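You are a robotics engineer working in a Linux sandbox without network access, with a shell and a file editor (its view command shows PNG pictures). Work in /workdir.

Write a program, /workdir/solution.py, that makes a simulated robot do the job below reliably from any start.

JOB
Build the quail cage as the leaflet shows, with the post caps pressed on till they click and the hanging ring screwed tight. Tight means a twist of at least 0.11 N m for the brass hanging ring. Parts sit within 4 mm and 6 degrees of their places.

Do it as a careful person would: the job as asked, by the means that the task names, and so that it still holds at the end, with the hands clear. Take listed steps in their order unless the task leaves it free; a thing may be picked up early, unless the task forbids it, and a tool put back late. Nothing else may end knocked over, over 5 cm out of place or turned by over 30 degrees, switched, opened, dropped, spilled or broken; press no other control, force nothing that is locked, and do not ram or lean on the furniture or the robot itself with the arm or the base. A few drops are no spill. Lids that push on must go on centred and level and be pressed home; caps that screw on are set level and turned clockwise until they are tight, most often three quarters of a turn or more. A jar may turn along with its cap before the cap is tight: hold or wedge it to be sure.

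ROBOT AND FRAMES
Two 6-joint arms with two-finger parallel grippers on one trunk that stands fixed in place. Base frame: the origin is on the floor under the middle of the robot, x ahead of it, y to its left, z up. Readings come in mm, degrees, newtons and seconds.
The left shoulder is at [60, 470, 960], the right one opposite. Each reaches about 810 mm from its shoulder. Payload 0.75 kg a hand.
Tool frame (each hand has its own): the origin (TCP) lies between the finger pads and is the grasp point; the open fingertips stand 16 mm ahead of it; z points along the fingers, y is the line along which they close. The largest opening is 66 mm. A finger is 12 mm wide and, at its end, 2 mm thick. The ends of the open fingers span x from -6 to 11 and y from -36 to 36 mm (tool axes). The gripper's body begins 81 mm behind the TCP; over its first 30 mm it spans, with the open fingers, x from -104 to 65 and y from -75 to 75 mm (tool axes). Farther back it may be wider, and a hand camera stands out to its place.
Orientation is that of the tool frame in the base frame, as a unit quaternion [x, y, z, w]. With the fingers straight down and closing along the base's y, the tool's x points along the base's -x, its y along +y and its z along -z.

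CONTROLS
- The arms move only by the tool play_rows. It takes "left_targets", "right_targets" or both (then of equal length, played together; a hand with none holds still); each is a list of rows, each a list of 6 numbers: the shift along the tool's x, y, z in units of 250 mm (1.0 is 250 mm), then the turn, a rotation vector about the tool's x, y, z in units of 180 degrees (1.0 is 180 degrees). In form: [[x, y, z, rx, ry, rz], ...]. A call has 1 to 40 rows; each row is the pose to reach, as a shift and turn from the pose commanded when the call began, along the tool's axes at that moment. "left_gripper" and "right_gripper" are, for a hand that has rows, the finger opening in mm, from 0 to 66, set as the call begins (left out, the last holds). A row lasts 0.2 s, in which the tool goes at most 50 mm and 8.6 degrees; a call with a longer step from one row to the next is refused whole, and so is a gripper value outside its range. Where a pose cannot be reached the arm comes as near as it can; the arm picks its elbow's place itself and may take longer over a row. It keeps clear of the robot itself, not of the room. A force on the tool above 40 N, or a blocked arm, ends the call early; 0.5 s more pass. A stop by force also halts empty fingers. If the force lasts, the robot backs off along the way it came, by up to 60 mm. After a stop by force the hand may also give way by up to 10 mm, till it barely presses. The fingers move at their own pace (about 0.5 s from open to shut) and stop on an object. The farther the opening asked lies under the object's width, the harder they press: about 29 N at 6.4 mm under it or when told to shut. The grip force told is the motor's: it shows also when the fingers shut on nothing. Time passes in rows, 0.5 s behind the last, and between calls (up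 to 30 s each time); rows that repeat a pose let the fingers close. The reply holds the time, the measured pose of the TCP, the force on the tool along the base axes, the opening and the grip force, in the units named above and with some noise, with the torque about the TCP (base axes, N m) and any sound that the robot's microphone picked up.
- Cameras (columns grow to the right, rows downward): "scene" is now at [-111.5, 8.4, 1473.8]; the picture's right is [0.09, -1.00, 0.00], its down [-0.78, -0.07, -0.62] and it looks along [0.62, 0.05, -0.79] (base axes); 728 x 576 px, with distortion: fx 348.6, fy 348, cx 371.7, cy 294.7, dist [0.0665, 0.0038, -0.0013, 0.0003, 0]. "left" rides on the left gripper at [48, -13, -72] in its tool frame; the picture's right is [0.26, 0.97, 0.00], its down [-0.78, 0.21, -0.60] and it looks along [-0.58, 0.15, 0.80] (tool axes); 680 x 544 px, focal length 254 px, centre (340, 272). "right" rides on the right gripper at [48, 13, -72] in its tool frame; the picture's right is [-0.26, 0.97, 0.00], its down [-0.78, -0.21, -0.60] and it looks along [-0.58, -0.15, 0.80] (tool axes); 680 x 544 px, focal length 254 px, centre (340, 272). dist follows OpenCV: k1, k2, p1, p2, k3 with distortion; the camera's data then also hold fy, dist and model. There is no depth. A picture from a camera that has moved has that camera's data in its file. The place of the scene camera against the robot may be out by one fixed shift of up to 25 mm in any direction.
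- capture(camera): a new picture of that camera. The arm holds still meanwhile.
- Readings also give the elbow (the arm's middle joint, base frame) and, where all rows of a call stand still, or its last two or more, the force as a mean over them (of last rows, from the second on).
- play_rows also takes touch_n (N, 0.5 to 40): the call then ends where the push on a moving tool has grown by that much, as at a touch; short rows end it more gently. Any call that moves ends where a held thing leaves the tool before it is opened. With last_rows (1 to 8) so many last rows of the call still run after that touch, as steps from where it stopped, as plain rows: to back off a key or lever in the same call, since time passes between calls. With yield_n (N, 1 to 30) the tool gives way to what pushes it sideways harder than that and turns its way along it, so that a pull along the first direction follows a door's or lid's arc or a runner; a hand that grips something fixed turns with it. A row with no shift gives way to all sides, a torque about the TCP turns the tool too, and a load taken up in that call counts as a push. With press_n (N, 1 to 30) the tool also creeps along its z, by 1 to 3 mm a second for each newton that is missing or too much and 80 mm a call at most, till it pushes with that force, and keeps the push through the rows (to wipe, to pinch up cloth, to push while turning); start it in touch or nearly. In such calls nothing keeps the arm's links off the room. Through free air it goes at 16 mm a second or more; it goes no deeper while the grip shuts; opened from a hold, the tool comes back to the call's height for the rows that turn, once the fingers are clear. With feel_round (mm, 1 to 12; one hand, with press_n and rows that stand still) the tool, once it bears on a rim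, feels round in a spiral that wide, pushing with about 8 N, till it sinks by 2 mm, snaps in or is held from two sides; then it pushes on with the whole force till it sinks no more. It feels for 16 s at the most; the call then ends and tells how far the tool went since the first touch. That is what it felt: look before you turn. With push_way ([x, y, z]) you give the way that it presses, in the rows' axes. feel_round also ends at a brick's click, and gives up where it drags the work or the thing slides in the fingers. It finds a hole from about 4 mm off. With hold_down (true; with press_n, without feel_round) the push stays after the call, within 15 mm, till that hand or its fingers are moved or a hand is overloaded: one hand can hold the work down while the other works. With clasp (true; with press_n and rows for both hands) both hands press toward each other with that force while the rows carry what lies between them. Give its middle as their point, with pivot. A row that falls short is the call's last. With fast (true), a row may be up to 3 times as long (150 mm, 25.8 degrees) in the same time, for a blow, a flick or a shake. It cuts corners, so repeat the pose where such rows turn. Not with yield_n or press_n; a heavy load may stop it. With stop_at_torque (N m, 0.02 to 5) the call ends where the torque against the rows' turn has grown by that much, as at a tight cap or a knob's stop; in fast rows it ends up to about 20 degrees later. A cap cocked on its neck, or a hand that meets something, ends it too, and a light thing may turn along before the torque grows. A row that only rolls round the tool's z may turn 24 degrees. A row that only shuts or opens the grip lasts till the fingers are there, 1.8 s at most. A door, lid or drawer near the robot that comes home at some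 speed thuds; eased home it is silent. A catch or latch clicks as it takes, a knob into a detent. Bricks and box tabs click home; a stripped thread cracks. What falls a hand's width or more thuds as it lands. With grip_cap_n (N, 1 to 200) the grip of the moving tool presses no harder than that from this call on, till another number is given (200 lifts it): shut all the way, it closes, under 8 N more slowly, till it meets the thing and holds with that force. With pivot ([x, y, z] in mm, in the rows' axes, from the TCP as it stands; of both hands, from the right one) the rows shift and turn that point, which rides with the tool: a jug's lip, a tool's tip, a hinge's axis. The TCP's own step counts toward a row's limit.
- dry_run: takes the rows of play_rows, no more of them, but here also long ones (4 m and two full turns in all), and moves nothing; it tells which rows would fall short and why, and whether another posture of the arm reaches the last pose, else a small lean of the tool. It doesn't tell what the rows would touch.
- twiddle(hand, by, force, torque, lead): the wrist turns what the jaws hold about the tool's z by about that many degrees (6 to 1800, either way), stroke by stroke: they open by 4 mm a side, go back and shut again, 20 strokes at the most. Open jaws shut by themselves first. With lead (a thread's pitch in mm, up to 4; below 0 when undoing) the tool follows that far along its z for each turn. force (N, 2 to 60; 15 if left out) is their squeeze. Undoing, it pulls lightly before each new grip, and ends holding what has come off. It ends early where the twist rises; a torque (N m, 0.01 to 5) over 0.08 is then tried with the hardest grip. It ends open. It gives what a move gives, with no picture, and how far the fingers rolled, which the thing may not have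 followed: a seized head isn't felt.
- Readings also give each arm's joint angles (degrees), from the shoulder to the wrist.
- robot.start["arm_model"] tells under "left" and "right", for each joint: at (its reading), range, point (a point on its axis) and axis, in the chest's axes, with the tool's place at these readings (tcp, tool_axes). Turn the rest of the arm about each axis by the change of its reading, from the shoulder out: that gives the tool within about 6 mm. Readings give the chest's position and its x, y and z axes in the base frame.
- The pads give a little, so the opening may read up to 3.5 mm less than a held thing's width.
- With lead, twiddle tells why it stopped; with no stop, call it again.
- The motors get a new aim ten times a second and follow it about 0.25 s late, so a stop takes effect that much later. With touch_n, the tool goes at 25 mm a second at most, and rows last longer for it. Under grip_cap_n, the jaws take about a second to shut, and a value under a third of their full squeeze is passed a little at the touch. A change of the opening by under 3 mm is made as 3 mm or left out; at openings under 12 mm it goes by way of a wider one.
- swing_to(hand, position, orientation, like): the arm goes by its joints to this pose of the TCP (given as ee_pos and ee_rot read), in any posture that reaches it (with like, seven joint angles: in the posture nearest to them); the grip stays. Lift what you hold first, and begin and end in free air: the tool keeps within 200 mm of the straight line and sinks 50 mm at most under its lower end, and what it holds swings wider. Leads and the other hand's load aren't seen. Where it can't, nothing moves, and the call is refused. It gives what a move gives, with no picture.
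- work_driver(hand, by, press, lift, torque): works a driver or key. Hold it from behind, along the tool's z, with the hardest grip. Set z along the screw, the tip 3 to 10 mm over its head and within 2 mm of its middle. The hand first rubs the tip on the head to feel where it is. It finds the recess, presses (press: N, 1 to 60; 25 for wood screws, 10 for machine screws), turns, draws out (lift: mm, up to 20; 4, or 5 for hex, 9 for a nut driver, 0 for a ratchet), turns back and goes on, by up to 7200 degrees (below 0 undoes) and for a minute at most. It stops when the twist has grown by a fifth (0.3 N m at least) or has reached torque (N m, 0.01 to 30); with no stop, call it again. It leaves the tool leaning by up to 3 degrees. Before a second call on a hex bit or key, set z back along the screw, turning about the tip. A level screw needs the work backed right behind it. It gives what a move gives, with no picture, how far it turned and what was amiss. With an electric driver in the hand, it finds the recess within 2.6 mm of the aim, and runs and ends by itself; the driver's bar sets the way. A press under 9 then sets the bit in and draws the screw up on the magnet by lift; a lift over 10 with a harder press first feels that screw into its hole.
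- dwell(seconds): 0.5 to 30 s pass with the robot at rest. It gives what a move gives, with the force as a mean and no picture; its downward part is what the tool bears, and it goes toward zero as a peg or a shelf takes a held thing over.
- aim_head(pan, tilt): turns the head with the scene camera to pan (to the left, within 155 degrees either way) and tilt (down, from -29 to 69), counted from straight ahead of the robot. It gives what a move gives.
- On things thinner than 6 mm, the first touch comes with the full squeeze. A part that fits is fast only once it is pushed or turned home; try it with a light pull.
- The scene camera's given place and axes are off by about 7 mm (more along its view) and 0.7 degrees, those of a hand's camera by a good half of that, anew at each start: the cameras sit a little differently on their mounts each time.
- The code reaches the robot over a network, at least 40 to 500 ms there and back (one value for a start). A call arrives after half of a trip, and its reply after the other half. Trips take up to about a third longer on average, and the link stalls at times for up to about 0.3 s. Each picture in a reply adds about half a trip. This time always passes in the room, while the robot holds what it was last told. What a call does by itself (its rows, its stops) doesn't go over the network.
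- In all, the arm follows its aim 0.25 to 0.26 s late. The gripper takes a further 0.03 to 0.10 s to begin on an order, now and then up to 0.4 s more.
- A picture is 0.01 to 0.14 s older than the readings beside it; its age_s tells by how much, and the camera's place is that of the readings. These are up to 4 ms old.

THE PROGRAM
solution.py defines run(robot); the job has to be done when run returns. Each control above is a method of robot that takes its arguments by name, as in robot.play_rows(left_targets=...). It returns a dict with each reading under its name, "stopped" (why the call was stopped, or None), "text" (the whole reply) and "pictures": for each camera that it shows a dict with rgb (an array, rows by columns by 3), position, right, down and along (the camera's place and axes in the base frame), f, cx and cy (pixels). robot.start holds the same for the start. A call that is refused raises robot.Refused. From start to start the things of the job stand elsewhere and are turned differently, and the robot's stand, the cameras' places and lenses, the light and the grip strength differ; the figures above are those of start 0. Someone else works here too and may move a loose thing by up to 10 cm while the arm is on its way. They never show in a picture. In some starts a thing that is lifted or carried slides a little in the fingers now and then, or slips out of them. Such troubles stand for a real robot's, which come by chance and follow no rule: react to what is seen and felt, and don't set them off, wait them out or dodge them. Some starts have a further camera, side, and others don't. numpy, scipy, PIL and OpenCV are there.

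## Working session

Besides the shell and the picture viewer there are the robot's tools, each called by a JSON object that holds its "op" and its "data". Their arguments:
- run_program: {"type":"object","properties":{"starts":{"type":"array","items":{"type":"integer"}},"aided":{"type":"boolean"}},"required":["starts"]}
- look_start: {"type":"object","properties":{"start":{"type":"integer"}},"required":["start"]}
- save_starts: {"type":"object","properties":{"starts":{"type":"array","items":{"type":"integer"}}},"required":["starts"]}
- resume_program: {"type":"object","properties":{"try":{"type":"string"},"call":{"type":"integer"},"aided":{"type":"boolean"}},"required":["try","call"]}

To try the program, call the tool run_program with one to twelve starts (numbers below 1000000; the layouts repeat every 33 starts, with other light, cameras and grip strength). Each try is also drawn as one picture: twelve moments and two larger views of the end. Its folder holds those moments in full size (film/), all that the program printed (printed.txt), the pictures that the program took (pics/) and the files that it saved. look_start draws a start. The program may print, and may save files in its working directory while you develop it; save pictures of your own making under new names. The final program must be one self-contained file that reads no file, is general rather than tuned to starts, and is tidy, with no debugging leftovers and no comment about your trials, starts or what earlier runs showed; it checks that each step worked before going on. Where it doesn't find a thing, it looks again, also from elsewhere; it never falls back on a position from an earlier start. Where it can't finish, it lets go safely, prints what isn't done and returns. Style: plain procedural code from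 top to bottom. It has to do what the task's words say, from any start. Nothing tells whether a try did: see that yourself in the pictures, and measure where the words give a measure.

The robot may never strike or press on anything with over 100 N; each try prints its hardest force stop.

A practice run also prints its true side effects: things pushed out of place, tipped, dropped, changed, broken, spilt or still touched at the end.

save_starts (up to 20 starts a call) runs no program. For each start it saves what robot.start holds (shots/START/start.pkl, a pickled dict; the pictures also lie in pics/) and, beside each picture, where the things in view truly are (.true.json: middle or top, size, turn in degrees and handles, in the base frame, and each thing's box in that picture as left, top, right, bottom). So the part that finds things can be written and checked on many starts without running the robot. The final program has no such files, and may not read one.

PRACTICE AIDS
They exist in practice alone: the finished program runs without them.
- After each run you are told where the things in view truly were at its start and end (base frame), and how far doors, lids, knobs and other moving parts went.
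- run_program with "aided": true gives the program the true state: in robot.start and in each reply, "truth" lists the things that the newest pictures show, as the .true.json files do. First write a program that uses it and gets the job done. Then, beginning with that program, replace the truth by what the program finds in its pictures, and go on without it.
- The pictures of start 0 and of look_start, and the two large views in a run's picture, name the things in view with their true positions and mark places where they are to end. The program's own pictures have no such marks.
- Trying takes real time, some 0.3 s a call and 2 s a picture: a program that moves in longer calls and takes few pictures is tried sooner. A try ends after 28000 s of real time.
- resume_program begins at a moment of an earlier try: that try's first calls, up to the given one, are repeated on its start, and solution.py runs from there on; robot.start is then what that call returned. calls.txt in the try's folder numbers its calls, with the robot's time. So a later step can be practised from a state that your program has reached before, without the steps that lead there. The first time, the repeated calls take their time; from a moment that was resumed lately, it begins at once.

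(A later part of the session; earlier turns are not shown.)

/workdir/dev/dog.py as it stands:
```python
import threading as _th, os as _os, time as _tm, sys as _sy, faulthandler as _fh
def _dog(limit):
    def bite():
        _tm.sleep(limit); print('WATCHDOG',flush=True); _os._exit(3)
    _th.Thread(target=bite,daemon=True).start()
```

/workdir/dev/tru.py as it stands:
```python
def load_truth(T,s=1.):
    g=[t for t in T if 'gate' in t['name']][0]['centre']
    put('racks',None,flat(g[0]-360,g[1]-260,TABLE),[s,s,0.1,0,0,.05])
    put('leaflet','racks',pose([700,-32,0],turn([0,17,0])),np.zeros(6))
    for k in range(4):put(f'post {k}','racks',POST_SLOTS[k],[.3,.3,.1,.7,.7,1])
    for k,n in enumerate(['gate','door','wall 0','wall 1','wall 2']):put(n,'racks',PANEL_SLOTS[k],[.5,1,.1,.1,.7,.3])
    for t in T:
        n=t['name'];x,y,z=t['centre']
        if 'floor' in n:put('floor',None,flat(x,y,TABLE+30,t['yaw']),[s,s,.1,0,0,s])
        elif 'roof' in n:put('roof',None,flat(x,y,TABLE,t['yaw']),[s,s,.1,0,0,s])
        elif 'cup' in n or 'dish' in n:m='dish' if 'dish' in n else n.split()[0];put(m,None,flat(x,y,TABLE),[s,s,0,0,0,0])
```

```bash
cd /workdir; ls; ls src dev; wc -l src/*.py dev/*.py; cat build.sh
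```

```text
__pycache__
build.sh
dev
mont.py
pics
runs
shots
show.py
solution.py
src
start0
v
dev:
base0.py
c1.py
c2.py
c3.py
c4.py
cal.pkl
cams.pkl
col.py
dog.py
e1.py
e2.py
e3.py
e4.py
ed.py
f1.py
f2.py
f3.py
fake.py
g1.py
hook.py
k2.py
k3.py
k4.py
k5.py
kin.py
lagfit.py
lg.py
lg.sh
log2.pkl
m1.py
m10.py
m11.py
m2.py
m3.py
m4.py
m5.py
m6.py
m7.py
m8.py
m9.py
map.py
off.py
p1.py
r1.py
t1.py
t2.py
tru.py
v0.py
views0.pkl

src:
a_arm.py
b_parts.py
c_see.py
d_move.py
e_look.py
f_find.py
g_handle.py
h_job.py
z_run.py
   150 src/a_arm.py
   152 src/b_parts.py
   411 src/c_see.py
   293 src/d_move.py
   191 src/e_look.py
   190 src/f_find.py
   364 src/g_handle.py
   367 src/h_job.py
    92 src/z_run.py
    95 dev/base0.py
    16 dev/c1.py
    33 dev/c2.py
    19 dev/c3.py
     6 dev/c4.py
    15 dev/col.py
     5 dev/dog.py
    12 dev/e1.py
    13 dev/e2.py
    29 dev/e3.py
    26 dev/e4.py
     8 dev/ed.py
    14 dev/f1.py
    11 dev/f2.py
    10 dev/f3.py
    49 dev/fake.py
    22 dev/g1.py
    84 dev/hook.py
     9 dev/k2.py
    15 dev/k3.py
    19 dev/k4.py
    17 dev/k5.py
    23 dev/kin.py
    13 dev/lagfit.py
    15 dev/lg.py
    19 dev/m1.py
     9 dev/m10.py
    44 dev/m11.py
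    15 dev/m2.py
    10 dev/m3.py
    23 dev/m4.py
    22 dev/m5.py
    37 dev/m6.py
     5 dev/m7.py
    35 dev/m8.py
    14 dev/m9.py
    21 dev/map.py
    62 dev/off.py
    19 dev/p1.py
     6 dev/r1.py
    23 dev/t1.py
    11 dev/t2.py
    11 dev/tru.py
    52 dev/v0.py
  3226 total
#!/bin/bash
# build.sh            -> final file;  [STOP=..] [QUIET=0] build.sh main.py [checkpoint] -> development build
cd /workdir
if [ -z "$1" ]; then cat src/*.py | sed -e :a -e '/^\n*$/{$d;N;ba' -e '}' > solution.py
else (cat src/*.py dev/dog.py dev/tru.py dev/hook.py; echo "DOG=${DOG:-4500};RESUME='${2:+/workdir/$2}'"; sed "s/@STOP@/$STOP/;s/@QUIET@/${QUIET:-0}/" $1) > solution.py; fi
python3 -m py_compile solution.py
```

```bash
cd /workdir; cat src/a*.py src/b*.py
```

```text
"""Builds the quail cage of the leaflet with two soft arms.

One Kalman filter holds the errors of the arms and cameras and the pose of every part. It is fed with
the parts' edges as found in the pictures. Units: mm, degrees, newtons; a pose is a 4 x 4 matrix.
"""
from types import SimpleNamespace

import cv2
import numpy as np

cv2.setNumThreads(1)
inv = np.linalg.inv
norm = np.linalg.norm
W = SimpleNamespace()  # all that is known about the robot and the table; filled in by begin()

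# ---------------------------------------------------------------- poses

UP = np.array([0.0, 0.0, 1.0])


def turn(vector):
    """Rotation matrix of a rotation vector in degrees."""
    return cv2.Rodrigues(np.radians(np.array(vector, float)))[0]


def turn_of(R):
    """Rotation vector, in degrees, of a rotation matrix."""
    skew = np.array([R[2, 1] - R[1, 2], R[0, 2] - R[2, 0], R[1, 0] - R[0, 1]]) / 2
    size, cos = norm(skew), (np.trace(R) - 1) / 2
    if size < 1e-4 and cos < 0:
        return np.degrees(cv2.Rodrigues(np.array(R))[0].ravel())
    return skew * np.degrees(np.arctan2(size, cos)) / max(size, 1e-12)


def pose(place=(0, 0, 0), R=None):
    M = np.eye(4)
    M[:3, 3] = place
    if R is not None:
        M[:3, :3] = R
    return M


def flat(x, y, z, yaw=0.0):
    return pose([x, y, z], turn([0, 0, yaw]))


def yaw_of(M, axis=0):
    return np.degrees(np.arctan2(M[1, axis], M[0, axis]))


def wrap(angle, period=360.0):
    return (angle + period / 2) % period - period / 2


def carry(M, points):
    return np.asarray(points, float) @ M[:3, :3].T + M[:3, 3]


def lifted(M, height):
    return pose([0, 0, height]) @ M


def between(A, B, share):
    return pose(A[:3, 3] + share * (B - A)[:3, 3], turn(share * turn_of(B[:3, :3] @ A[:3, :3].T)) @ A[:3, :3])


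def unit(v):
    return v / np.maximum(norm(v, axis=-1, keepdims=True), 1e-9)


def cross(a, b):
    return a[..., [1, 2, 0]] * b[..., [2, 0, 1]] - a[..., [2, 0, 1]] * b[..., [1, 2, 0]]


def pointing(yaw, tilt, roll=0.0):
    """Tool axes: fingers down, swung up by tilt towards the direction yaw, then rolled."""
    return turn([0, 0, yaw]) @ turn([0, 180 - tilt, 0]) @ turn([0, 0, roll])


# ---------------------------------------------------------------- the arms

HANDS = ("left", "right")
OTHER = {"left": "right", "right": "left"}
SENSE = {"left": -1, "right": 1}  # the arms are mirror images
SHOULDER = {"left": np.array([60.0, 470.0, 960.0]), "right": np.array([60.0, -470.0, 960.0])}
UPPER_ARM, FOREARM, WRIST = np.array([60.0, 0.0, 300.0]), 300.0, 199.8
JOINT_LOW = np.array([-120, -70, 24, -165, 12, -171.0])  # clear of the stops and the singular postures
JOINT_HIGH = np.array([120, 66, 165, 165, 120, 171.0])


def base_of(hand, true):
    """The pose of an arm's shoulder: the true one, or the one that the robot reckons with."""
    return where(hand + " base") if true else pose(SHOULDER[hand])


def links(hand, q, true=True):
    """Tool pose, and a point on each joint's axis with the axis itself."""
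    s, base = SENSE[hand], base_of(hand, true)
    shoulder, R = base[:3, 3], base[:3, :3] @ turn([0, 0, s * q[0]])
    side = R[:, 1]
    elbow = shoulder + R @ turn([0, q[1], 0]) @ UPPER_ARM
    R = R @ turn([0, q[1] + q[2] - 90, 0])
    wrist, along = elbow + FOREARM * R[:, 0], R[:, 0]
    R = R @ turn([s * q[3], 0, 0])
    hinge = R[:, 1]
    R = R @ turn([0, q[4] + 90, 0]) @ turn([0, 0, s * q[5]])
    return (pose(wrist + WRIST * R[:, 2], R), np.array([shoulder, shoulder, elbow, wrist, wrist, wrist]),
            np.array([s * base[:3, 2], side, side, s * along, hinge, s * R[:, 2]]))


def forward(hand, q, true=True):
    return links(hand, q, true)[0]


def backward(hand, M, true=True):
    """Joint angles for a tool pose, with the elbow up and the wrist bent forward; None beyond reach."""
    M = inv(base_of(hand, true)) @ M
    s, w = SENSE[hand], M[:3, 3] - WRIST * M[:3, 2]
    d, upper = norm(w), norm(UPPER_ARM)
    if not 60 < d < upper + FOREARM - 0.1:
        return None
    azimuth, rise = np.degrees([np.arctan2(w[1], w[0]), np.arcsin(w[2] / d)])
    a = np.degrees(np.arccos((upper ** 2 + d * d - FOREARM ** 2) / (2 * upper * d)))
    b = np.degrees(np.arccos((FOREARM ** 2 + d * d - upper ** 2) / (2 * FOREARM * d)))
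    lean = 90 - rise - a - np.degrees(np.arctan2(UPPER_ARM[0], UPPER_ARM[2]))
    R = (turn([0, 0, azimuth]) @ turn([0, b - rise, 0])).T @ M[:3, :3]
    roll, bend, spin = np.degrees([np.arctan2(R[1, 2], -R[2, 2]), np.arccos(np.clip(R[0, 2], -1, 1)),
                                   np.arctan2(R[0, 1], -R[0, 0])])
    return np.array([s * azimuth, lean, b - rise + 90 - lean, s * roll, bend, s * spin])


def weight_on(hand, q):
    """Torque of the arm's own weight about each joint, in N m."""
    tool, points, axes = links(hand, q, False)
    middles = np.array([0.3 * points[1] + 0.7 * points[2], 0.4 * points[2] + 0.6 * points[3],
                        carry(tool, [-8, 0, -105])])
    pulls = np.array([[1, 1, 1], [1, 1, 1], [0, 1, 1], [0, 0, 1], [0, 0, 1], [0, 0, 1]]) * [7.8, 7.3, 7.1]
    return (cross(pulls @ middles - pulls.sum(1)[:, None] * points, -UP) * axes).sum(1) / 1000


def twists(points, axes):
    """Twists (speed at the origin, spin) of turns by one degree about the given axes, as columns."""
    return np.radians(np.hstack([cross(points, axes), axes])).T


def speeds(twist, point):
    """How a point moves under each column of twist."""
    return twist[:3] + cross(twist[3:].T, np.asarray(point, float)).T


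# ---------------------------------------------------------------- shapes of the parts

TABLE = 733.0
COLOURS = dict(table=(120, 130, 145), walnut=(108, 75, 58), beech=(165, 138, 102),
               rack=(125, 104, 78), brass=(160, 122, 42), red=(145, 52, 55), teal=(48, 108, 120),
               crimson=(120, 52, 68), yellow=(175, 152, 62), blue=(100, 120, 195), white=(190, 197, 208),
               sand=(185, 165, 135), grit=(138, 140, 148), seed=(140, 108, 45),
               hole=(45, 32, 25), paper=(175, 180, 190), metal=(55, 57, 68))
FLOOR, WELL_DEPTH = 30.0, 14.0
WELLS = {"dish": (0.0, 34.0, 28.6), "blue": (36.0, -40.0, 21.6), "yellow": (-36.0, -40.0, 21.6)}  # x, y, radius
CUP_RADIUS = {"dish": 28.0, "blue": 21.0, "yellow": 21.0}
CORNER, TENON, POST_TOP, PEG_TOP = 85.0, 14.0, 140.0, 163.0  # a post's heights count from the top of its tenon
GROOVE = 6.7
PANEL_HEIGHT = {"wall": 139.0, "gate": 46.0, "door": 92.0}
ROOF_PLATE, KNOB_TOP, STUD_TOP = 8.0, 72.0, 84.0
CAP_OUTLINE = [(9.7, 0), (9.7, 13), (10.8, 16.5), (9.3, 22), (0.8, 31.5)]  # radius, height
BARREL, EYE_MIDDLE, EYE, WIRE = (11.8, 14.5), 31.3, 14.0, 2.6
QUARTERS = [np.array([x, y, 0.0]) for x, y in ((1, 1), (-1, 1), (-1, -1), (1, -1))]
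POSTS, CAPS = [f"post {k}" for k in range(4)], [f"cap {k}" for k in range(4)]
PANELS = ["gate", "door", "wall 0", "wall 1", "wall 2"]
SMALL = [*WELLS, "ring", *CAPS]
PARTS = ["floor", "roof", *POSTS, *PANELS, *SMALL]
POST_SLOTS = [flat(395 + 65 * k, -180, 20) for k in range(4)]  # on the racks, whose frame lies on the table
PANEL_SLOTS = [flat(360 + 60 * k, 260, 6, 90) for k in range(5)]


def edge_rows(points, along, out, one, two, colour, beyond=None):
    """Edge samples: place, direction, way out, the two faces' normals, colour inside, colour outside or 0."""
    columns = (points, along, out, one, two, COLOURS[colour], COLOURS[beyond] if beyond else (0, 0, 0))
    return np.hstack([np.broadcast_to(np.asarray(c, float), np.shape(points)) for c in columns])


def spaced(length, step):
    count = max(2, int(length / step))
    return ((np.arange(count) + 0.5) / count - 0.5) * (length - min(2.0, 0.2 * length))


def box_edges(middle, size, colour, step=6.0):
    rows, axes = [], np.eye(3)
    for k in range(3):
        for a, b, _ in QUARTERS:
            one, two = a * axes[k - 1], b * axes[k - 2]
            points = middle + (one + two) * size / 2 + spaced(size[k], step)[:, None] * axes[k]
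            rows.append(edge_rows(points, axes[k], one + two, one, two, colour))
    return np.vstack(rows)


def spokes(count, phase=0.0):
    a = (np.arange(count) + phase) * 2 * np.pi / count
    return np.stack([np.cos(a), np.sin(a), 0 * a], 1)


def circle_edges(middle, radius, colour, beyond, count=24):
    out = spokes(count)
    return edge_rows(middle + radius * out, cross(UP, out), out, UP, -UP, colour, beyond)


def lathe_edges(outline, colour, step=2.5):
    """Edges of a turned body whose outline is given as (radius, height) from the bottom up."""
    outline = np.array([(0, outline[0][1]), *outline, (0, outline[-1][1])], float)
    slopes = unit(np.diff(outline, axis=0))
    rows, out = [], spokes(48)
    for k in range(1, len(outline) - 1):
        rim = spokes(int(np.clip(3 * outline[k, 0], 6, 48)))
        one, two = (dz * rim - dr * UP for dr, dz in slopes[k - 1:k + 1])
        rows.append(edge_rows(outline[k, 0] * rim + outline[k, 1] * UP, cross(UP, rim), one + two, one, two, colour))
    for k in range(1, len(outline) - 2):
        dr, dz = slopes[k]
        one, two = (dz * spokes(48, phase) - dr * UP for phase in (-0.5, 0.5))
        for t in spaced(norm(outline[k + 1] - outline[k]), step):
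            r, z = (outline[k] + outline[k + 1]) / 2 + t * slopes[k]
            rows.append(edge_rows(r * out + z * UP, dr * out + dz * UP, one + two, one, two, colour))
    return np.vstack(rows)


def eye_edges():
    rows, across = [], np.array([0.0, 1.0, 0.0])
    for out in spokes(28)[:, [0, 2, 1]]:
        if out[2] > -0.8:
            normal, one, two = (spokes(16, phase)[:, :2] @ [out, across] for phase in (0, -0.5, 0.5))
            rows.append(edge_rows(EYE_MIDDLE * UP + EYE * out + WIRE * normal, cross(out, across), normal, one, two,
                                  "brass"))
    return np.vstack(rows)


def post_edges():
    """The corners of a post, its ends beside the grooves, and the lips of the grooves."""
    rows, heights = [], np.arange(2.0, POST_TOP, 5)[:, None] * UP
    for out in spokes(4):
        side, ribs = cross(UP, out), np.array([-9.5, -7.5, -5.5, 5.5, 7.5, 9.5])[:, None]
        rows.append(edge_rows(11 * (out + side) + heights, UP, out + side, out, side, "walnut"))
        rows.append(edge_rows(11 * out + ribs * side, side, out - UP, out, -UP, "walnut"))
        rows.append(edge_rows(11 * out + ribs[[0, 1, 4, 5]] * side + POST_TOP * UP, side, out + UP, out, UP, "walnut"))
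        rows += [edge_rows(11 * out + GROOVE / 2 * lip + heights[1:-3:2], UP, lip, out, -out, "hole", "walnut")
                 for lip in (side, -side)]
    return np.vstack(rows)


def shape(boxes=(), lathes=(), marks=(), plain=(), drums=(), hollow=()):
    """A shape from boxes (middle, size, colour), turned bodies (outline, colour) and further edges. Of plain
    boxes and drums no edges are looked for, and hollow boxes can be seen through. The shape's solids are
    rows of middle, half size, roundness, opacity and colour; its hull is a cloud of points on its outside."""
    solids = [[*m, *np.divide(s, 2), 0, opaque, *COLOURS[c]]
              for some, opaque in ((boxes, 1), (plain, 1), (hollow, 0)) for m, s, c in some]
    for outline, colour in [*lathes, *drums]:
        radius, low, high = max(r for r, _ in outline), outline[0][1], outline[-1][1]
        solids.append([0, 0, (low + high) / 2, radius, radius, (high - low) / 2, 1, 1, *COLOURS[colour]])
    rows = [box_edges(np.array(m, float), np.array(s, float), c) for m, s, c in boxes]
    rows += [lathe_edges(*body) for body in lathes] + list(marks)
    unseen = [box_edges(np.array(m, float), np.array(s, float), c) for m, s, c in plain]
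    hull = np.vstack(rows + unseen + [lathe_edges(*body) for body in drums])[:, :3]
    return SimpleNamespace(solids=np.array(solids), edges=np.vstack(rows + [np.zeros((0, 21))]), hull=hull)


def make_shapes():
    shapes = {}
    marks = [circle_edges([x, y, 0], r, "hole", "walnut") for x, y, r in WELLS.values()]
    for corner in QUARTERS:
        for out in spokes(4):
            points = CORNER * corner + 7.1 * out + spaced(12, 3.5)[:, None] * cross(UP, out)
            marks.append(edge_rows(points, cross(UP, out), out, UP, -UP, "hole", "walnut"))
    shapes["floor"] = shape([((0, 0, -FLOOR / 2), (210, 210, FLOOR), "walnut")], marks=marks)
    for name, colour, filling in (("dish", "white", "sand"), ("blue", "blue", "grit"), ("yellow", "yellow", "seed")):
        r = CUP_RADIUS[name]
        rim = [circle_edges(32 * UP, r - 0.4, colour, None, 48), circle_edges(32 * UP, r - 3, filling, colour, 36)]
        collar = [(r + 2, WELL_DEPTH), (r + 2, WELL_DEPTH + 2)]  # hides the edge of the well
        shapes[name] = shape(drums=[([(r, 0), (r, 31.5)], colour), (collar, colour)], marks=rim)
    shapes["post"] = shape(lathes=[([(4.8, POST_TOP), (4.8, PEG_TOP - 3.5), (2.5, PEG_TOP)], "beech")],
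                           marks=[post_edges()], plain=[((0, 0, POST_TOP / 2), (22, 22, POST_TOP), "walnut"),
                                                        ((0, 0, -TENON / 2), (13, 13, TENON), "walnut")])
    for name, colour in (("wall", "beech"), ("gate", "red"), ("door", "teal")):
        h = PANEL_HEIGHT[name]
        shapes[name] = shape([((0, 0, z), (156, 6, 12), colour) for z in (6, h - 6)]
                             + [((x, 0, h / 2), (12, 6, h - 24), colour) for x in (-72, 72)],
                             plain=[((0, 0, h / 2), (132, 3, h - 24), "beech")])
    shapes["roof"] = shape([((0, 0, ROOF_PLATE / 2), (200, 200, ROOF_PLATE), "walnut")],
                           [([(12.5, 48), (12.5, KNOB_TOP)], "walnut"), ([(2.7, KNOB_TOP), (2.7, STUD_TOP)], "brass")],
                           [circle_edges(CORNER * c + ROOF_PLATE * UP, 5.5, "hole", "walnut", 12) for c in QUARTERS],
                           drums=[([(r, ROOF_PLATE), (r, z)], "crimson") for r, z in ((67, 22), (54, 36), (36, 47))])
    shapes["cap"] = shape(lathes=[(CAP_OUTLINE, "brass")])
    shapes["ring"] = shape(lathes=[([(BARREL[0], 0), BARREL], "brass")], marks=[eye_edges()],
                           hollow=[((0, 0, EYE_MIDDLE), (2 * (EYE + WIRE), 2 * WIRE, 2 * (EYE + WIRE)), "brass")])
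    blocks = [((slot[0, 3] + x, 260 + y, 20), (6, 18, 28), "rack") for slot in PANEL_SLOTS for x in (-7, 7)
              for y in (-70, 70)]
    shapes["racks"] = shape([((492.5, -180, 10), (255, 40, 20), "rack")]
                            + [((480, 260 + y, 3), (300, 18, 6), "rack") for y in (-70, 70)], plain=blocks)
    shapes["leaflet"] = shape(plain=[((10, 0, 142), (20, 430, 284), "paper")])
    shapes["trunk"] = shape(plain=[((0, 0, 790), (370, 1200, 100), "metal")]
                            + [((40, y, 870), (200, 170, 140), "metal") for y in (-470, 470)])
    return shapes
```

```bash
cd /workdir; cat src/c*.py
```

```text
# ---------------------------------------------------------------- the filter

JOINT_OFFSET = np.array([0.8, 0.8, 0.8, 2.2, 2.2, 2.0])  # standard deviations before anything is seen
JOINT_PLAY = np.array([0.14, 0.14, 0.16, 0.22, 0.3, 0.22])  # what changes from one posture to the next


def new_block(spread):
    """Appends unknowns with these standard deviations to the filter and returns their slice."""
    block = slice(len(W.x), len(W.x) + len(spread))
    W.x = np.r_[W.x, np.zeros(len(spread))]
    W.P = np.pad(W.P, (0, len(spread)))
    W.P[block, block] = np.diag(np.square(spread))
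    return block


def kind(name):
    return name.split()[0]


def known(name):
    return name in W.bodies and W.bodies[name].present


def put(name, parent, local, spread):
    """Notes that a body lies at this pose on its parent: a body, a hand or None, the room."""
    if name not in W.bodies:
        W.bodies[name] = SimpleNamespace(block=new_block(spread))
    body = W.bodies[name]
    body.parent, body.local, body.present = parent, local, kind(name) in W.shapes
    W.x[body.block] = W.P[body.block, :] = W.P[:, body.block] = 0
    loosen(name, spread)


def loosen(name, spread):
    block = W.bodies[name].block
    W.P[block, block] += np.diag(np.square(spread))


def shift(name, local, spread):
    """Notes that a body has moved to about this pose on its parent."""
    W.bodies[name].local, W.x[W.bodies[name].block] = local, 0
    loosen(name, spread)


def belief():
    return W.x.copy(), W.P.copy(), {name: body.local for name, body in W.bodies.items()}, W.shares


def believe(x, P, poses, shares):
    W.x, W.P, W.shares = x.copy(), P.copy(), shares
    for name, local in poses.items():
        W.bodies[name].local = local


def joint_error(hand):
    return W.x[W.arm[hand].offset] + W.x[W.arm[hand].play]


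def angles(hand):
    """The true joint angles, as far as they are known."""
    return W.arm[hand].q + joint_error(hand)


def locate(name):
    """True pose of a body, hand or camera, and its twist for a unit change of each unknown."""
    if name is None:
        return np.eye(4), np.zeros((6, len(W.x)))
    if name in HANDS:
        arm, J = W.arm[name], locate(name + " base")[1]
        tool, points, axes = links(name, angles(name))
        J[:, arm.offset] = J[:, arm.play] = twists(points, axes)
        return tool, J
    body, M = W.bodies[name], where(name)
    parent, J = locate(body.parent)
    J[:, body.block] = np.hstack([np.vstack([parent[:3, :3], np.zeros((3, 3))]), twists(M[:3, 3], parent[:3, :3].T)])
    return M, J


def where(name):
    if name is None:
        return np.eye(4)
    if name in HANDS:
        return forward(name, angles(name))
    body = W.bodies[name]
    change = W.x[body.block]
    return where(body.parent) @ pose(body.local[:3, 3] + change[:3], turn(change[3:]) @ body.local[:3, :3])


def note_joints(hand, q):
    """Takes in new joint angles; the farther the arm went, the less is known of its play."""
    arm = W.arm[hand]
    kept = np.exp(-np.abs(q - arm.q).sum() / 60)
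    W.x[arm.play] *= kept
    W.P[arm.play, :] *= kept
    W.P[:, arm.play] *= kept
    W.P[arm.play, arm.play] += np.diag(JOINT_PLAY ** 2 * (1 - kept ** 2))
    arm.q = q


# ---------------------------------------------------------------- pictures and rays

FINGER_HULLS = ([(-1, 0, 16), (6.4, 0, 16), (8.7, 2, 16), (-3, 2, 16), (-27, 7, -56), (-16, 32, -56),
                 (21, 32, -50), (30, 6, -50)],
                [(x, y, z) for y in (4, 38) for x, z in ((26, -36), (35, -42), (35, -54), (27, -75), (-27, -75),
                                                         (-27, -50))])
FINGER_EDGES = (((6.4, 0.03, 16), (-1, 0.03, 16), (0, -1, 1)), ((-1, 0.03, 16), (-17.6, 4.66, -30), (-1, -1, 0)),
                ((8.66, 2.04, 16), (13.9, 13.53, -10), (1, 1, 0)))  # from, to, way out; y counts from the pad


def camera_pose(data):
    u, _, vt = np.linalg.svd(np.array([data["right"], data["down"], data["along"]]).T)
    return pose(data["position"], u @ vt)


def project(pic, C, points):
    local = (points - C[:3, 3]) @ C[:3, :3]
    return local[..., :2] / np.maximum(local[..., 2:], 1.0) * pic.f + pic.centre


def back_project(pic, C, pixels, height):
    rays = np.c_[(np.reshape(pixels, (-1, 2)) - pic.centre) / pic.f, np.ones(np.size(pixels) // 2)] @ C[:3, :3].T
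    return C[:3, 3] + rays * (height - C[2, 3]) / np.minimum(rays[:, 2:], -1e-3)


def lens_of(camera, data):
    """A picture without its pixels."""
    return SimpleNamespace(camera=camera, eye=camera + " eye", f=data["f"], size=np.array(data["rgb"].shape[1::-1]),
                           centre=np.array([data["cx"], data["cy"]]) - 0.5, hidden=None, slopes={})


def finger_mask(pic):
    mask = np.zeros(pic.size[::-1], np.uint8)
    if pic.camera in HANDS:
        mount, half = inv(where(pic.camera)) @ where(pic.eye), W.arm[pic.camera].opening / 2
        for hull in FINGER_HULLS:
            for side in (-1, 1):
                u = project(pic, mount, (np.array(hull) + [0, half, 0]) * [1, side, 1])
                cv2.fillConvexPoly(mask, cv2.convexHull(np.clip(u, -4000, 4000).astype(np.int32)), 1)
    return cv2.dilate(mask, np.ones((7, 7), np.uint8)) > 0


def develop(camera, data):
    """Makes a picture free of distortion and colour cast, by the colour of the table or else of the wood."""
    pic = lens_of(camera, data)
    rgb = np.ascontiguousarray(data["rgb"])
    if "dist" in data:
        K = np.array([[pic.f, 0, pic.centre[0]], [0, data.get("fy", pic.f), pic.centre[1]], [0, 0, 1]])
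        ideal = K.copy()
        ideal[1, 1] = pic.f
        maps = cv2.initUndistortRectifyMap(K, np.array(data["dist"]), None, ideal, tuple(pic.size), cv2.CV_32FC1)
        rgb = cv2.remap(rgb, *maps, cv2.INTER_CUBIC, borderMode=cv2.BORDER_REPLICATE)
    pic.hidden = finger_mask(pic)
    grid = np.stack(np.meshgrid(*(np.arange(4, n, 10) for n in pic.size)), -1).reshape(-1, 2)
    C = where(pic.eye)
    spots = back_project(pic, C, grid, TABLE)
    on_table = (spots[:, 0] > 270) & (spots[:, 0] < 700) & (np.abs(spots[:, 1] - 50) < 520)
    due = first_hits(C[:3, 3], spots, solids(), arm_balls_seen(camera))[1]
    for colour, usable in (("walnut", True), ("table", on_table)):
        some = grid[usable & (due == COLOURS[colour]).all(1) & ~pic.hidden[grid[:, 1], grid[:, 0]]]
        if len(some) > (60 if colour == "table" else 300):
            W.gain[camera] = COLOURS[colour] / np.maximum(np.median(rgb[some[:, 1], some[:, 0]], axis=0), 10)
    pic.rgb = rgb.astype(np.float32) * W.gain[camera].astype(np.float32)
    return pic


def solids(without="", moved=None):
    """The solids in the room but for a body and what rides on it; moved gives other poses for some bodies."""
    rows, axes, owners = [], [], []
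    for name, body in W.bodies.items():
        if body.present and without not in family_line(name):
            M, own = (moved[name] if name in (moved or ()) else where(name)), W.shapes[kind(name)].solids
            rows.append(np.c_[carry(M, own[:, :3]), own[:, 3:]])
            axes.append(np.broadcast_to(M[:3, :3], (len(own), 3, 3)))
            owners += [name] * len(own)
    rows = np.vstack(rows)
    return SimpleNamespace(middle=rows[:, :3], axes=np.vstack(axes), half=rows[:, 3:6], round=rows[:, 6] > 0,
                           opaque=rows[:, 7] > 0, colour=rows[:, 8:], owner=np.array(owners))


def first_hits(eye, points, world, balls, skip=None):
    """Distance along each ray from the eye through a point to the first solid, and that solid's colour.
    The arms' balls are black. The round solids of the body skip are passed through."""
    rays = unit(points - eye)
    reach, colour = np.full(len(rays), np.inf), np.tile(np.array(COLOURS["table"], float), (len(rays), 1))
    towards = world.middle - eye
    miss = (towards ** 2).sum(1) - np.maximum(rays @ towards.T, 0) ** 2
    ray, k = np.nonzero((miss < (world.half ** 2).sum(1)) & world.opaque & ~(world.round & (world.owner == skip)))
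    start = -np.einsum("ki,kij->kj", towards[k], world.axes[k])
    way = np.einsum("ki,kij->kj", rays[ray], world.axes[k]) + 1e-9
    ends = np.stack([(-world.half[k] - start) / way, (world.half[k] - start) / way])
    enter, leave = ends.min(0), ends.max(0)
    a, b = (way[:, :2] ** 2).sum(1), (way * start)[:, :2].sum(1)
    root = np.sqrt(np.maximum(b * b - a * ((start[:, :2] ** 2).sum(1) - world.half[k, 0] ** 2), 0))
    enter = np.maximum(enter.max(1), np.where(world.round[k], (-b - root) / a, 0))
    leave = np.minimum(leave.min(1), np.where(world.round[k], (-b + root) / a, np.inf))
    order = np.nonzero(enter < leave)[0]
    order = order[np.argsort(-enter[order])]
    reach[ray[order]], colour[ray[order]] = enter[order], world.colour[k[order]]
    if len(balls):
        towards = balls[:, :3] - eye
        along = rays @ towards.T
        nearest = np.where((along > 0) & ((towards ** 2).sum(1) - along ** 2 < balls[:, 3] ** 2), along, np.inf).min(1)
        colour[nearest < reach] = 0
        reach = np.minimum(reach, nearest)
    return reach, colour


def inside(pic, u, border=4):
    ok = (u > border).all(-1) & (u < pic.size - 1 - border).all(-1)
    if pic.hidden is not None:
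        k = np.clip(u, 0, pic.size - 1).astype(int)
        ok &= ~pic.hidden[k[..., 1], k[..., 0]]
    return ok


def edge_view(pic, C, points, along, out):
    """Pixels of edge samples, their outward normals in the picture, and how they move with the points."""
    u = project(pic, C, points)
    local = (points - C[:3, 3]) @ C[:3, :3]
    depth = np.maximum(local[:, 2], 1.0)[:, None, None]
    slope = pic.f / depth * (C[:3, :2].T - local[:, :2, None] / depth * C[:3, 2])
    normal = unit(np.einsum("nij,nj->ni", slope, along))[:, ::-1] * [1, -1]
    normal *= np.where(np.einsum("ni,nij,nj->n", normal, slope, out) < 0, -1, 1)[:, None]
    motion = np.concatenate([slope, cross(points[:, None], slope)], axis=2)
    return SimpleNamespace(points=points, u=u, normal=normal, motion=motion,
                           row=np.einsum("ni,nij->nj", normal, motion))


def visible_edges(pic, C, name, M, world, balls):
    """Those edges of a body at the pose M that should show in the picture, with their colour contrast."""
    edges, eye = W.shapes[kind(name)].edges, C[:3, 3]
    sight = carry(inv(M), eye) - edges[:, :3]
    edges = edges[(sight * edges[:, 9:12]).sum(1) * (sight * edges[:, 12:15]).sum(1) < 0]
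    points = carry(M, edges[:, :3])
    keep = inside(pic, project(pic, C, points)) & ((points - eye) @ C[:3, 2] > 25)
    edges, points = edges[keep], points[keep]
    along, out = edges[:, 3:6] @ M[:3, :3].T, edges[:, 6:9] @ M[:3, :3].T
    distance, sight = norm(points - eye, axis=1), unit(points - eye)
    aside = unit(cross(along, sight))
    aside *= np.sign((aside * out).sum(1))[:, None]
    painted = edges[:, 18:].any(1)
    nudge = np.where(painted, 0, 1.5 * distance / pic.f)[:, None] * aside
    reach, beyond = first_hits(eye, points + nudge, world, balls, name)
    beyond[painted] = edges[painted, 18:]
    step, shade = beyond - edges[:, 15:18], unit(beyond + edges[:, 15:18])
    weights = step - 0.7 * (step * shade).sum(1)[:, None] * shade
    contrast = (unit(weights) * step).sum(1)
    keep = (reach > distance - 1.5) & beyond.any(1) & (contrast > 12) & (norm(cross(along, sight), axis=1) > 0.15)
    keep &= ~painted | ((-sight @ M[:3, :3] * edges[:, 9:12]).sum(1) > 0.25)
    view = edge_view(pic, C, points[keep], along[keep], out[keep])
    view.weights, view.contrast = unit(weights[keep]), contrast[keep]
    return view


def finger_edges(pic):
    tool, half, rows = where(pic.camera), W.arm[pic.camera].opening / 2, []
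    for start, end, out in np.array(FINGER_EDGES):
        for side in (-1, 1):
            points = start + np.linspace(0.2, 0.8, 10)[:, None] * (end - start) + [0, half, 0]
            rows.append(np.hstack([points, np.tile(np.r_[unit(end - start), out], (10, 1))]) * np.tile([1, side, 1], 3))
    rows = np.vstack(rows)
    view = edge_view(pic, where(pic.eye), carry(tool, rows[:, :3]), rows[:, 3:6] @ tool[:3, :3].T,
                     rows[:, 6:] @ tool[:3, :3].T)
    view.weights, view.contrast = np.full((len(rows), 3), 3 ** -0.5), np.full(len(rows), 150.0)
    return view


# ---------------------------------------------------------------- fitting edges

def edge_scores(pic, view, u, blur):
    """How well (0 to 1) the picture shows the view's edges if they lie at the pixels u[guess, sample]."""
    if blur not in pic.slopes:
        soft = cv2.GaussianBlur(pic.rgb, (0, 0), blur) * (2.5 * np.hypot(blur, 1))
        pic.slopes[blur] = np.concatenate(np.gradient(soft, axis=(1, 0)), axis=2).reshape(-1, 6)
    k = np.clip(np.rint(u), 0, pic.size - 1).astype(np.int32)
    wanted = (view.normal[:, :, None] * (view.weights / view.contrast[:, None])[:, None]).reshape(-1, 6)
    strength = np.einsum("gnk,nk->gn", pic.slopes[blur][k[..., 1] * pic.size[0] + k[..., 0]], wanted.astype(np.float32))
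    return np.clip(strength * 1.6, -0.2, 1)


def thinned(view, count):
    keep = np.unique(np.linspace(0, len(view.u) - 1, count).astype(int))
    return SimpleNamespace(**{key: value[keep] for key, value in vars(view).items()})


def joint_view(pic, C, names):
    """The visible edges of several bodies, as one view."""
    world, balls = solids(), arm_balls_seen(pic.camera)
    views = [vars(visible_edges(pic, C, name, where(name), world, balls)) for name in names]
    return SimpleNamespace(**{key: np.concatenate([view[key] for view in views]) for key in views[0]})


def search(pic, view, J, least_sway=1.2):
    """Draws changes of the unknowns from their spread and narrows them down to the one that fits best."""
    view = thinned(view, 120)
    values, vectors = np.linalg.eigh(J @ W.P @ J.T)
    keep = values > 1e-12
    root = vectors[:, keep] * np.sqrt(values[keep])
    motion = view.motion @ root
    sway = np.sqrt((motion ** 2).sum((1, 2)).mean())
    if sway < least_sway:
        return np.zeros(len(W.x))
    guesses = W.dice.normal(size=(int(np.clip(12 * sway ** 2, 150, 2500)), keep.sum())) * 1.3
    guesses[0] = 0
    jitter = np.linalg.cholesky(inv(np.einsum("nik,nil->kl", motion, motion) / len(motion) + 4 * np.eye(keep.sum())))
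    for blur in [b for b in (4, 4, 2, 2, 1, 1) if b <= max(min(sway / 2, norm(view.u.std(0)) / 5), 1)]:
        u = view.u + (guesses @ motion.reshape(-1, keep.sum()).T).reshape(len(guesses), -1, 2)
        merit = edge_scores(pic, view, u, blur).mean(1) - 0.006 * (guesses ** 2).sum(1)
        best = guesses[np.argsort(-merit)[:12]]
        steps = 0.7 * blur * W.dice.normal(size=(360, keep.sum())) @ jitter.T
        guesses = np.vstack([guesses[:1], best, np.repeat(best, 30, 0) + steps])
    return W.P @ J.T @ (vectors[:, keep] / np.sqrt(values[keep])) @ best[0]


def edge_offsets(pic, view, window):
    """For each sample, how far out along its normal the edge lies (pixels), and how clearly it shows."""
    s = np.arange(-5, 5.01, 0.5)
    tangent = view.normal[:, ::-1] * [1, -1]
    grid = (view.u[:, None, None] + s[:, None, None] * view.normal[:, None, None]
            + np.array([-1, 0, 1])[:, None] * tangent[:, None, None]).astype(np.float32).reshape(len(view.u), -1, 2)
    colours = cv2.remap(pic.rgb, grid, None, cv2.INTER_CUBIC, borderMode=cv2.BORDER_REPLICATE)
    level = np.einsum("nsk,nk->ns", colours.reshape(len(view.u), len(s), 3, 3).mean(2), view.weights)
    rise, s = level[:, 4:] - level[:, :-4], s[3:-3]
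    before, here, after = rise[:, :-2], rise[:, 1:-1], rise[:, 2:]
    peak = np.where((here >= before) & (here > after), np.minimum(here / view.contrast[:, None], 0.8), 0)
    at = np.arange(len(peak)), (peak * np.exp(-0.5 * (s / window) ** 2)).argmax(1)
    offset = s[at[1]] + 0.25 * (before - after)[at] / np.minimum((before - 2 * here + after)[at], -1e-6)
    clear = np.where((peak[at] > 0.12) & (here[at] > 4), np.minimum(peak[at] / 0.35, 1), 0)
    return np.where(clear > 0, offset, 0), clear


def information(view, weight):
    """Weighted normal equations of a twist. Neighbouring samples err alike, so many count little more than
    some, and the whole outline may be too wide or too narrow."""
    weight = weight / 0.35 ** 2 / (1 + weight.sum() / 40)
    rows = view.row - weight @ view.row / (weight.sum() + 0.25 ** -2)
    return (rows * weight[:, None]).T


def fit(pic, name, least=0.45):
    """Fits a body (or the fingers, for a hand's name) to a picture. Returns the share of its edges that were
    found, or None if too little of it is in view. Below the share least, nothing is changed."""
    prior, balls, share = W.x.copy(), arm_balls_seen(pic.camera), None
    for window in (0, 2.5, 1.5, 1.0):
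        (C, JC), (M, JM) = locate(pic.eye), locate(name)
        J = JM - JC
        view = finger_edges(pic) if name in HANDS else visible_edges(pic, C, name, M, solids(), balls)
        if len(view.u) < 12:
            W.x = prior
            return share and 0.0
        if not window:
            W.x = prior + search(pic, view, J)
            share = 1.0
            continue
        offset, clear = edge_offsets(pic, view, window)
        PJ, done, twist = W.P @ J.T, J @ (W.x - prior), np.zeros(6)
        for _ in range(4):
            miss = offset - view.row @ twist
            gather = information(view, clear / (1 + (miss / (0.6 * window)) ** 2) ** 2)
            H = gather @ view.row
            damp = inv(np.eye(6) + H @ J @ PJ)
            pull = damp @ (gather @ offset + H @ done)
            twist = J @ PJ @ pull - done
        W.x = prior + PJ @ pull
        share = np.mean((clear > 0) & (np.abs(offset - view.row @ twist) < 1.0))
    if share < least or pull @ J @ PJ @ pull > 40:
        W.x = prior
        return min(share, least - 0.01)
    W.P -= PJ @ damp @ H @ PJ.T
    W.P = (W.P + W.P.T) / 2
    return share


def family_line(name):
    """The body and all that it rides on."""
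    return [name] + (family_line(W.bodies[name].parent) if name in W.bodies else [])


def with_riders(name):
    """The body and all that rides on it."""
    return [other for other in PARTS if known(other) and name in family_line(other)]


# ---------------------------------------------------------------- the arms as balls

HAND_BALLS = np.array([(x, y, -98, 19) for x in (-14, 16) for y in (-58, -29, 0, 29, 58)]
                      + [(48, 0, -97, 18), (-48, 0, -104, 24), (-80, 0, -108, 27), (-55, 0, -140, 30),
                         (0, 0, -130, 33), (0, 0, -165, 33), (0, 0, -200, 38)], float)
FINGER_BALLS = np.array([(0.5, 1.4, 14.4, 1.6), (5, 1.4, 14.4, 1.6), (-1, 3, 9, 3), (6.5, 3, 9, 3), (-2, 5, 2, 4.5),
                         (7.5, 5, 2, 4.5), (-3, 8, -7, 6), (8.5, 8, -7, 6), (-5, 12, -19, 9), (10.5, 12, -19, 9),
                         (-7, 17, -35, 13), (13, 17, -35, 13), (-10, 21, -55, 17), (17, 21, -52, 17),
                         (-8, 22, -74, 18), (12, 22, -74, 18)], float)


def hand_balls(hand, opening):
    """Balls (middle, radius) that cover the hand, in the tool's frame."""
    finger = FINGER_BALLS + [0, opening / 2, 0, 0]
    return np.vstack([finger, finger * [1, -1, 1, 1], HAND_BALLS, [*W.bodies[hand + " eye"].local[:3, 3], 15]])


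def arm_balls(hand, q, on_tool):
    tool, points, _ = links(hand, q)
    share = np.linspace(0, 1, 8)[:, None]
    tube = np.vstack([points[1] + share[4:] * (points[2] - points[1]), points[2] + share[1:] * (points[3] - points[2])])
    return np.vstack([np.c_[carry(tool, on_tool[:, :3]), on_tool[:, 3]], np.c_[tube, np.full(len(tube), 42.0)]])


def arm_balls_seen(camera):
    return np.vstack([arm_balls(h, angles(h), hand_balls(h, W.arm[h].opening)) for h in HANDS if h != camera])
```

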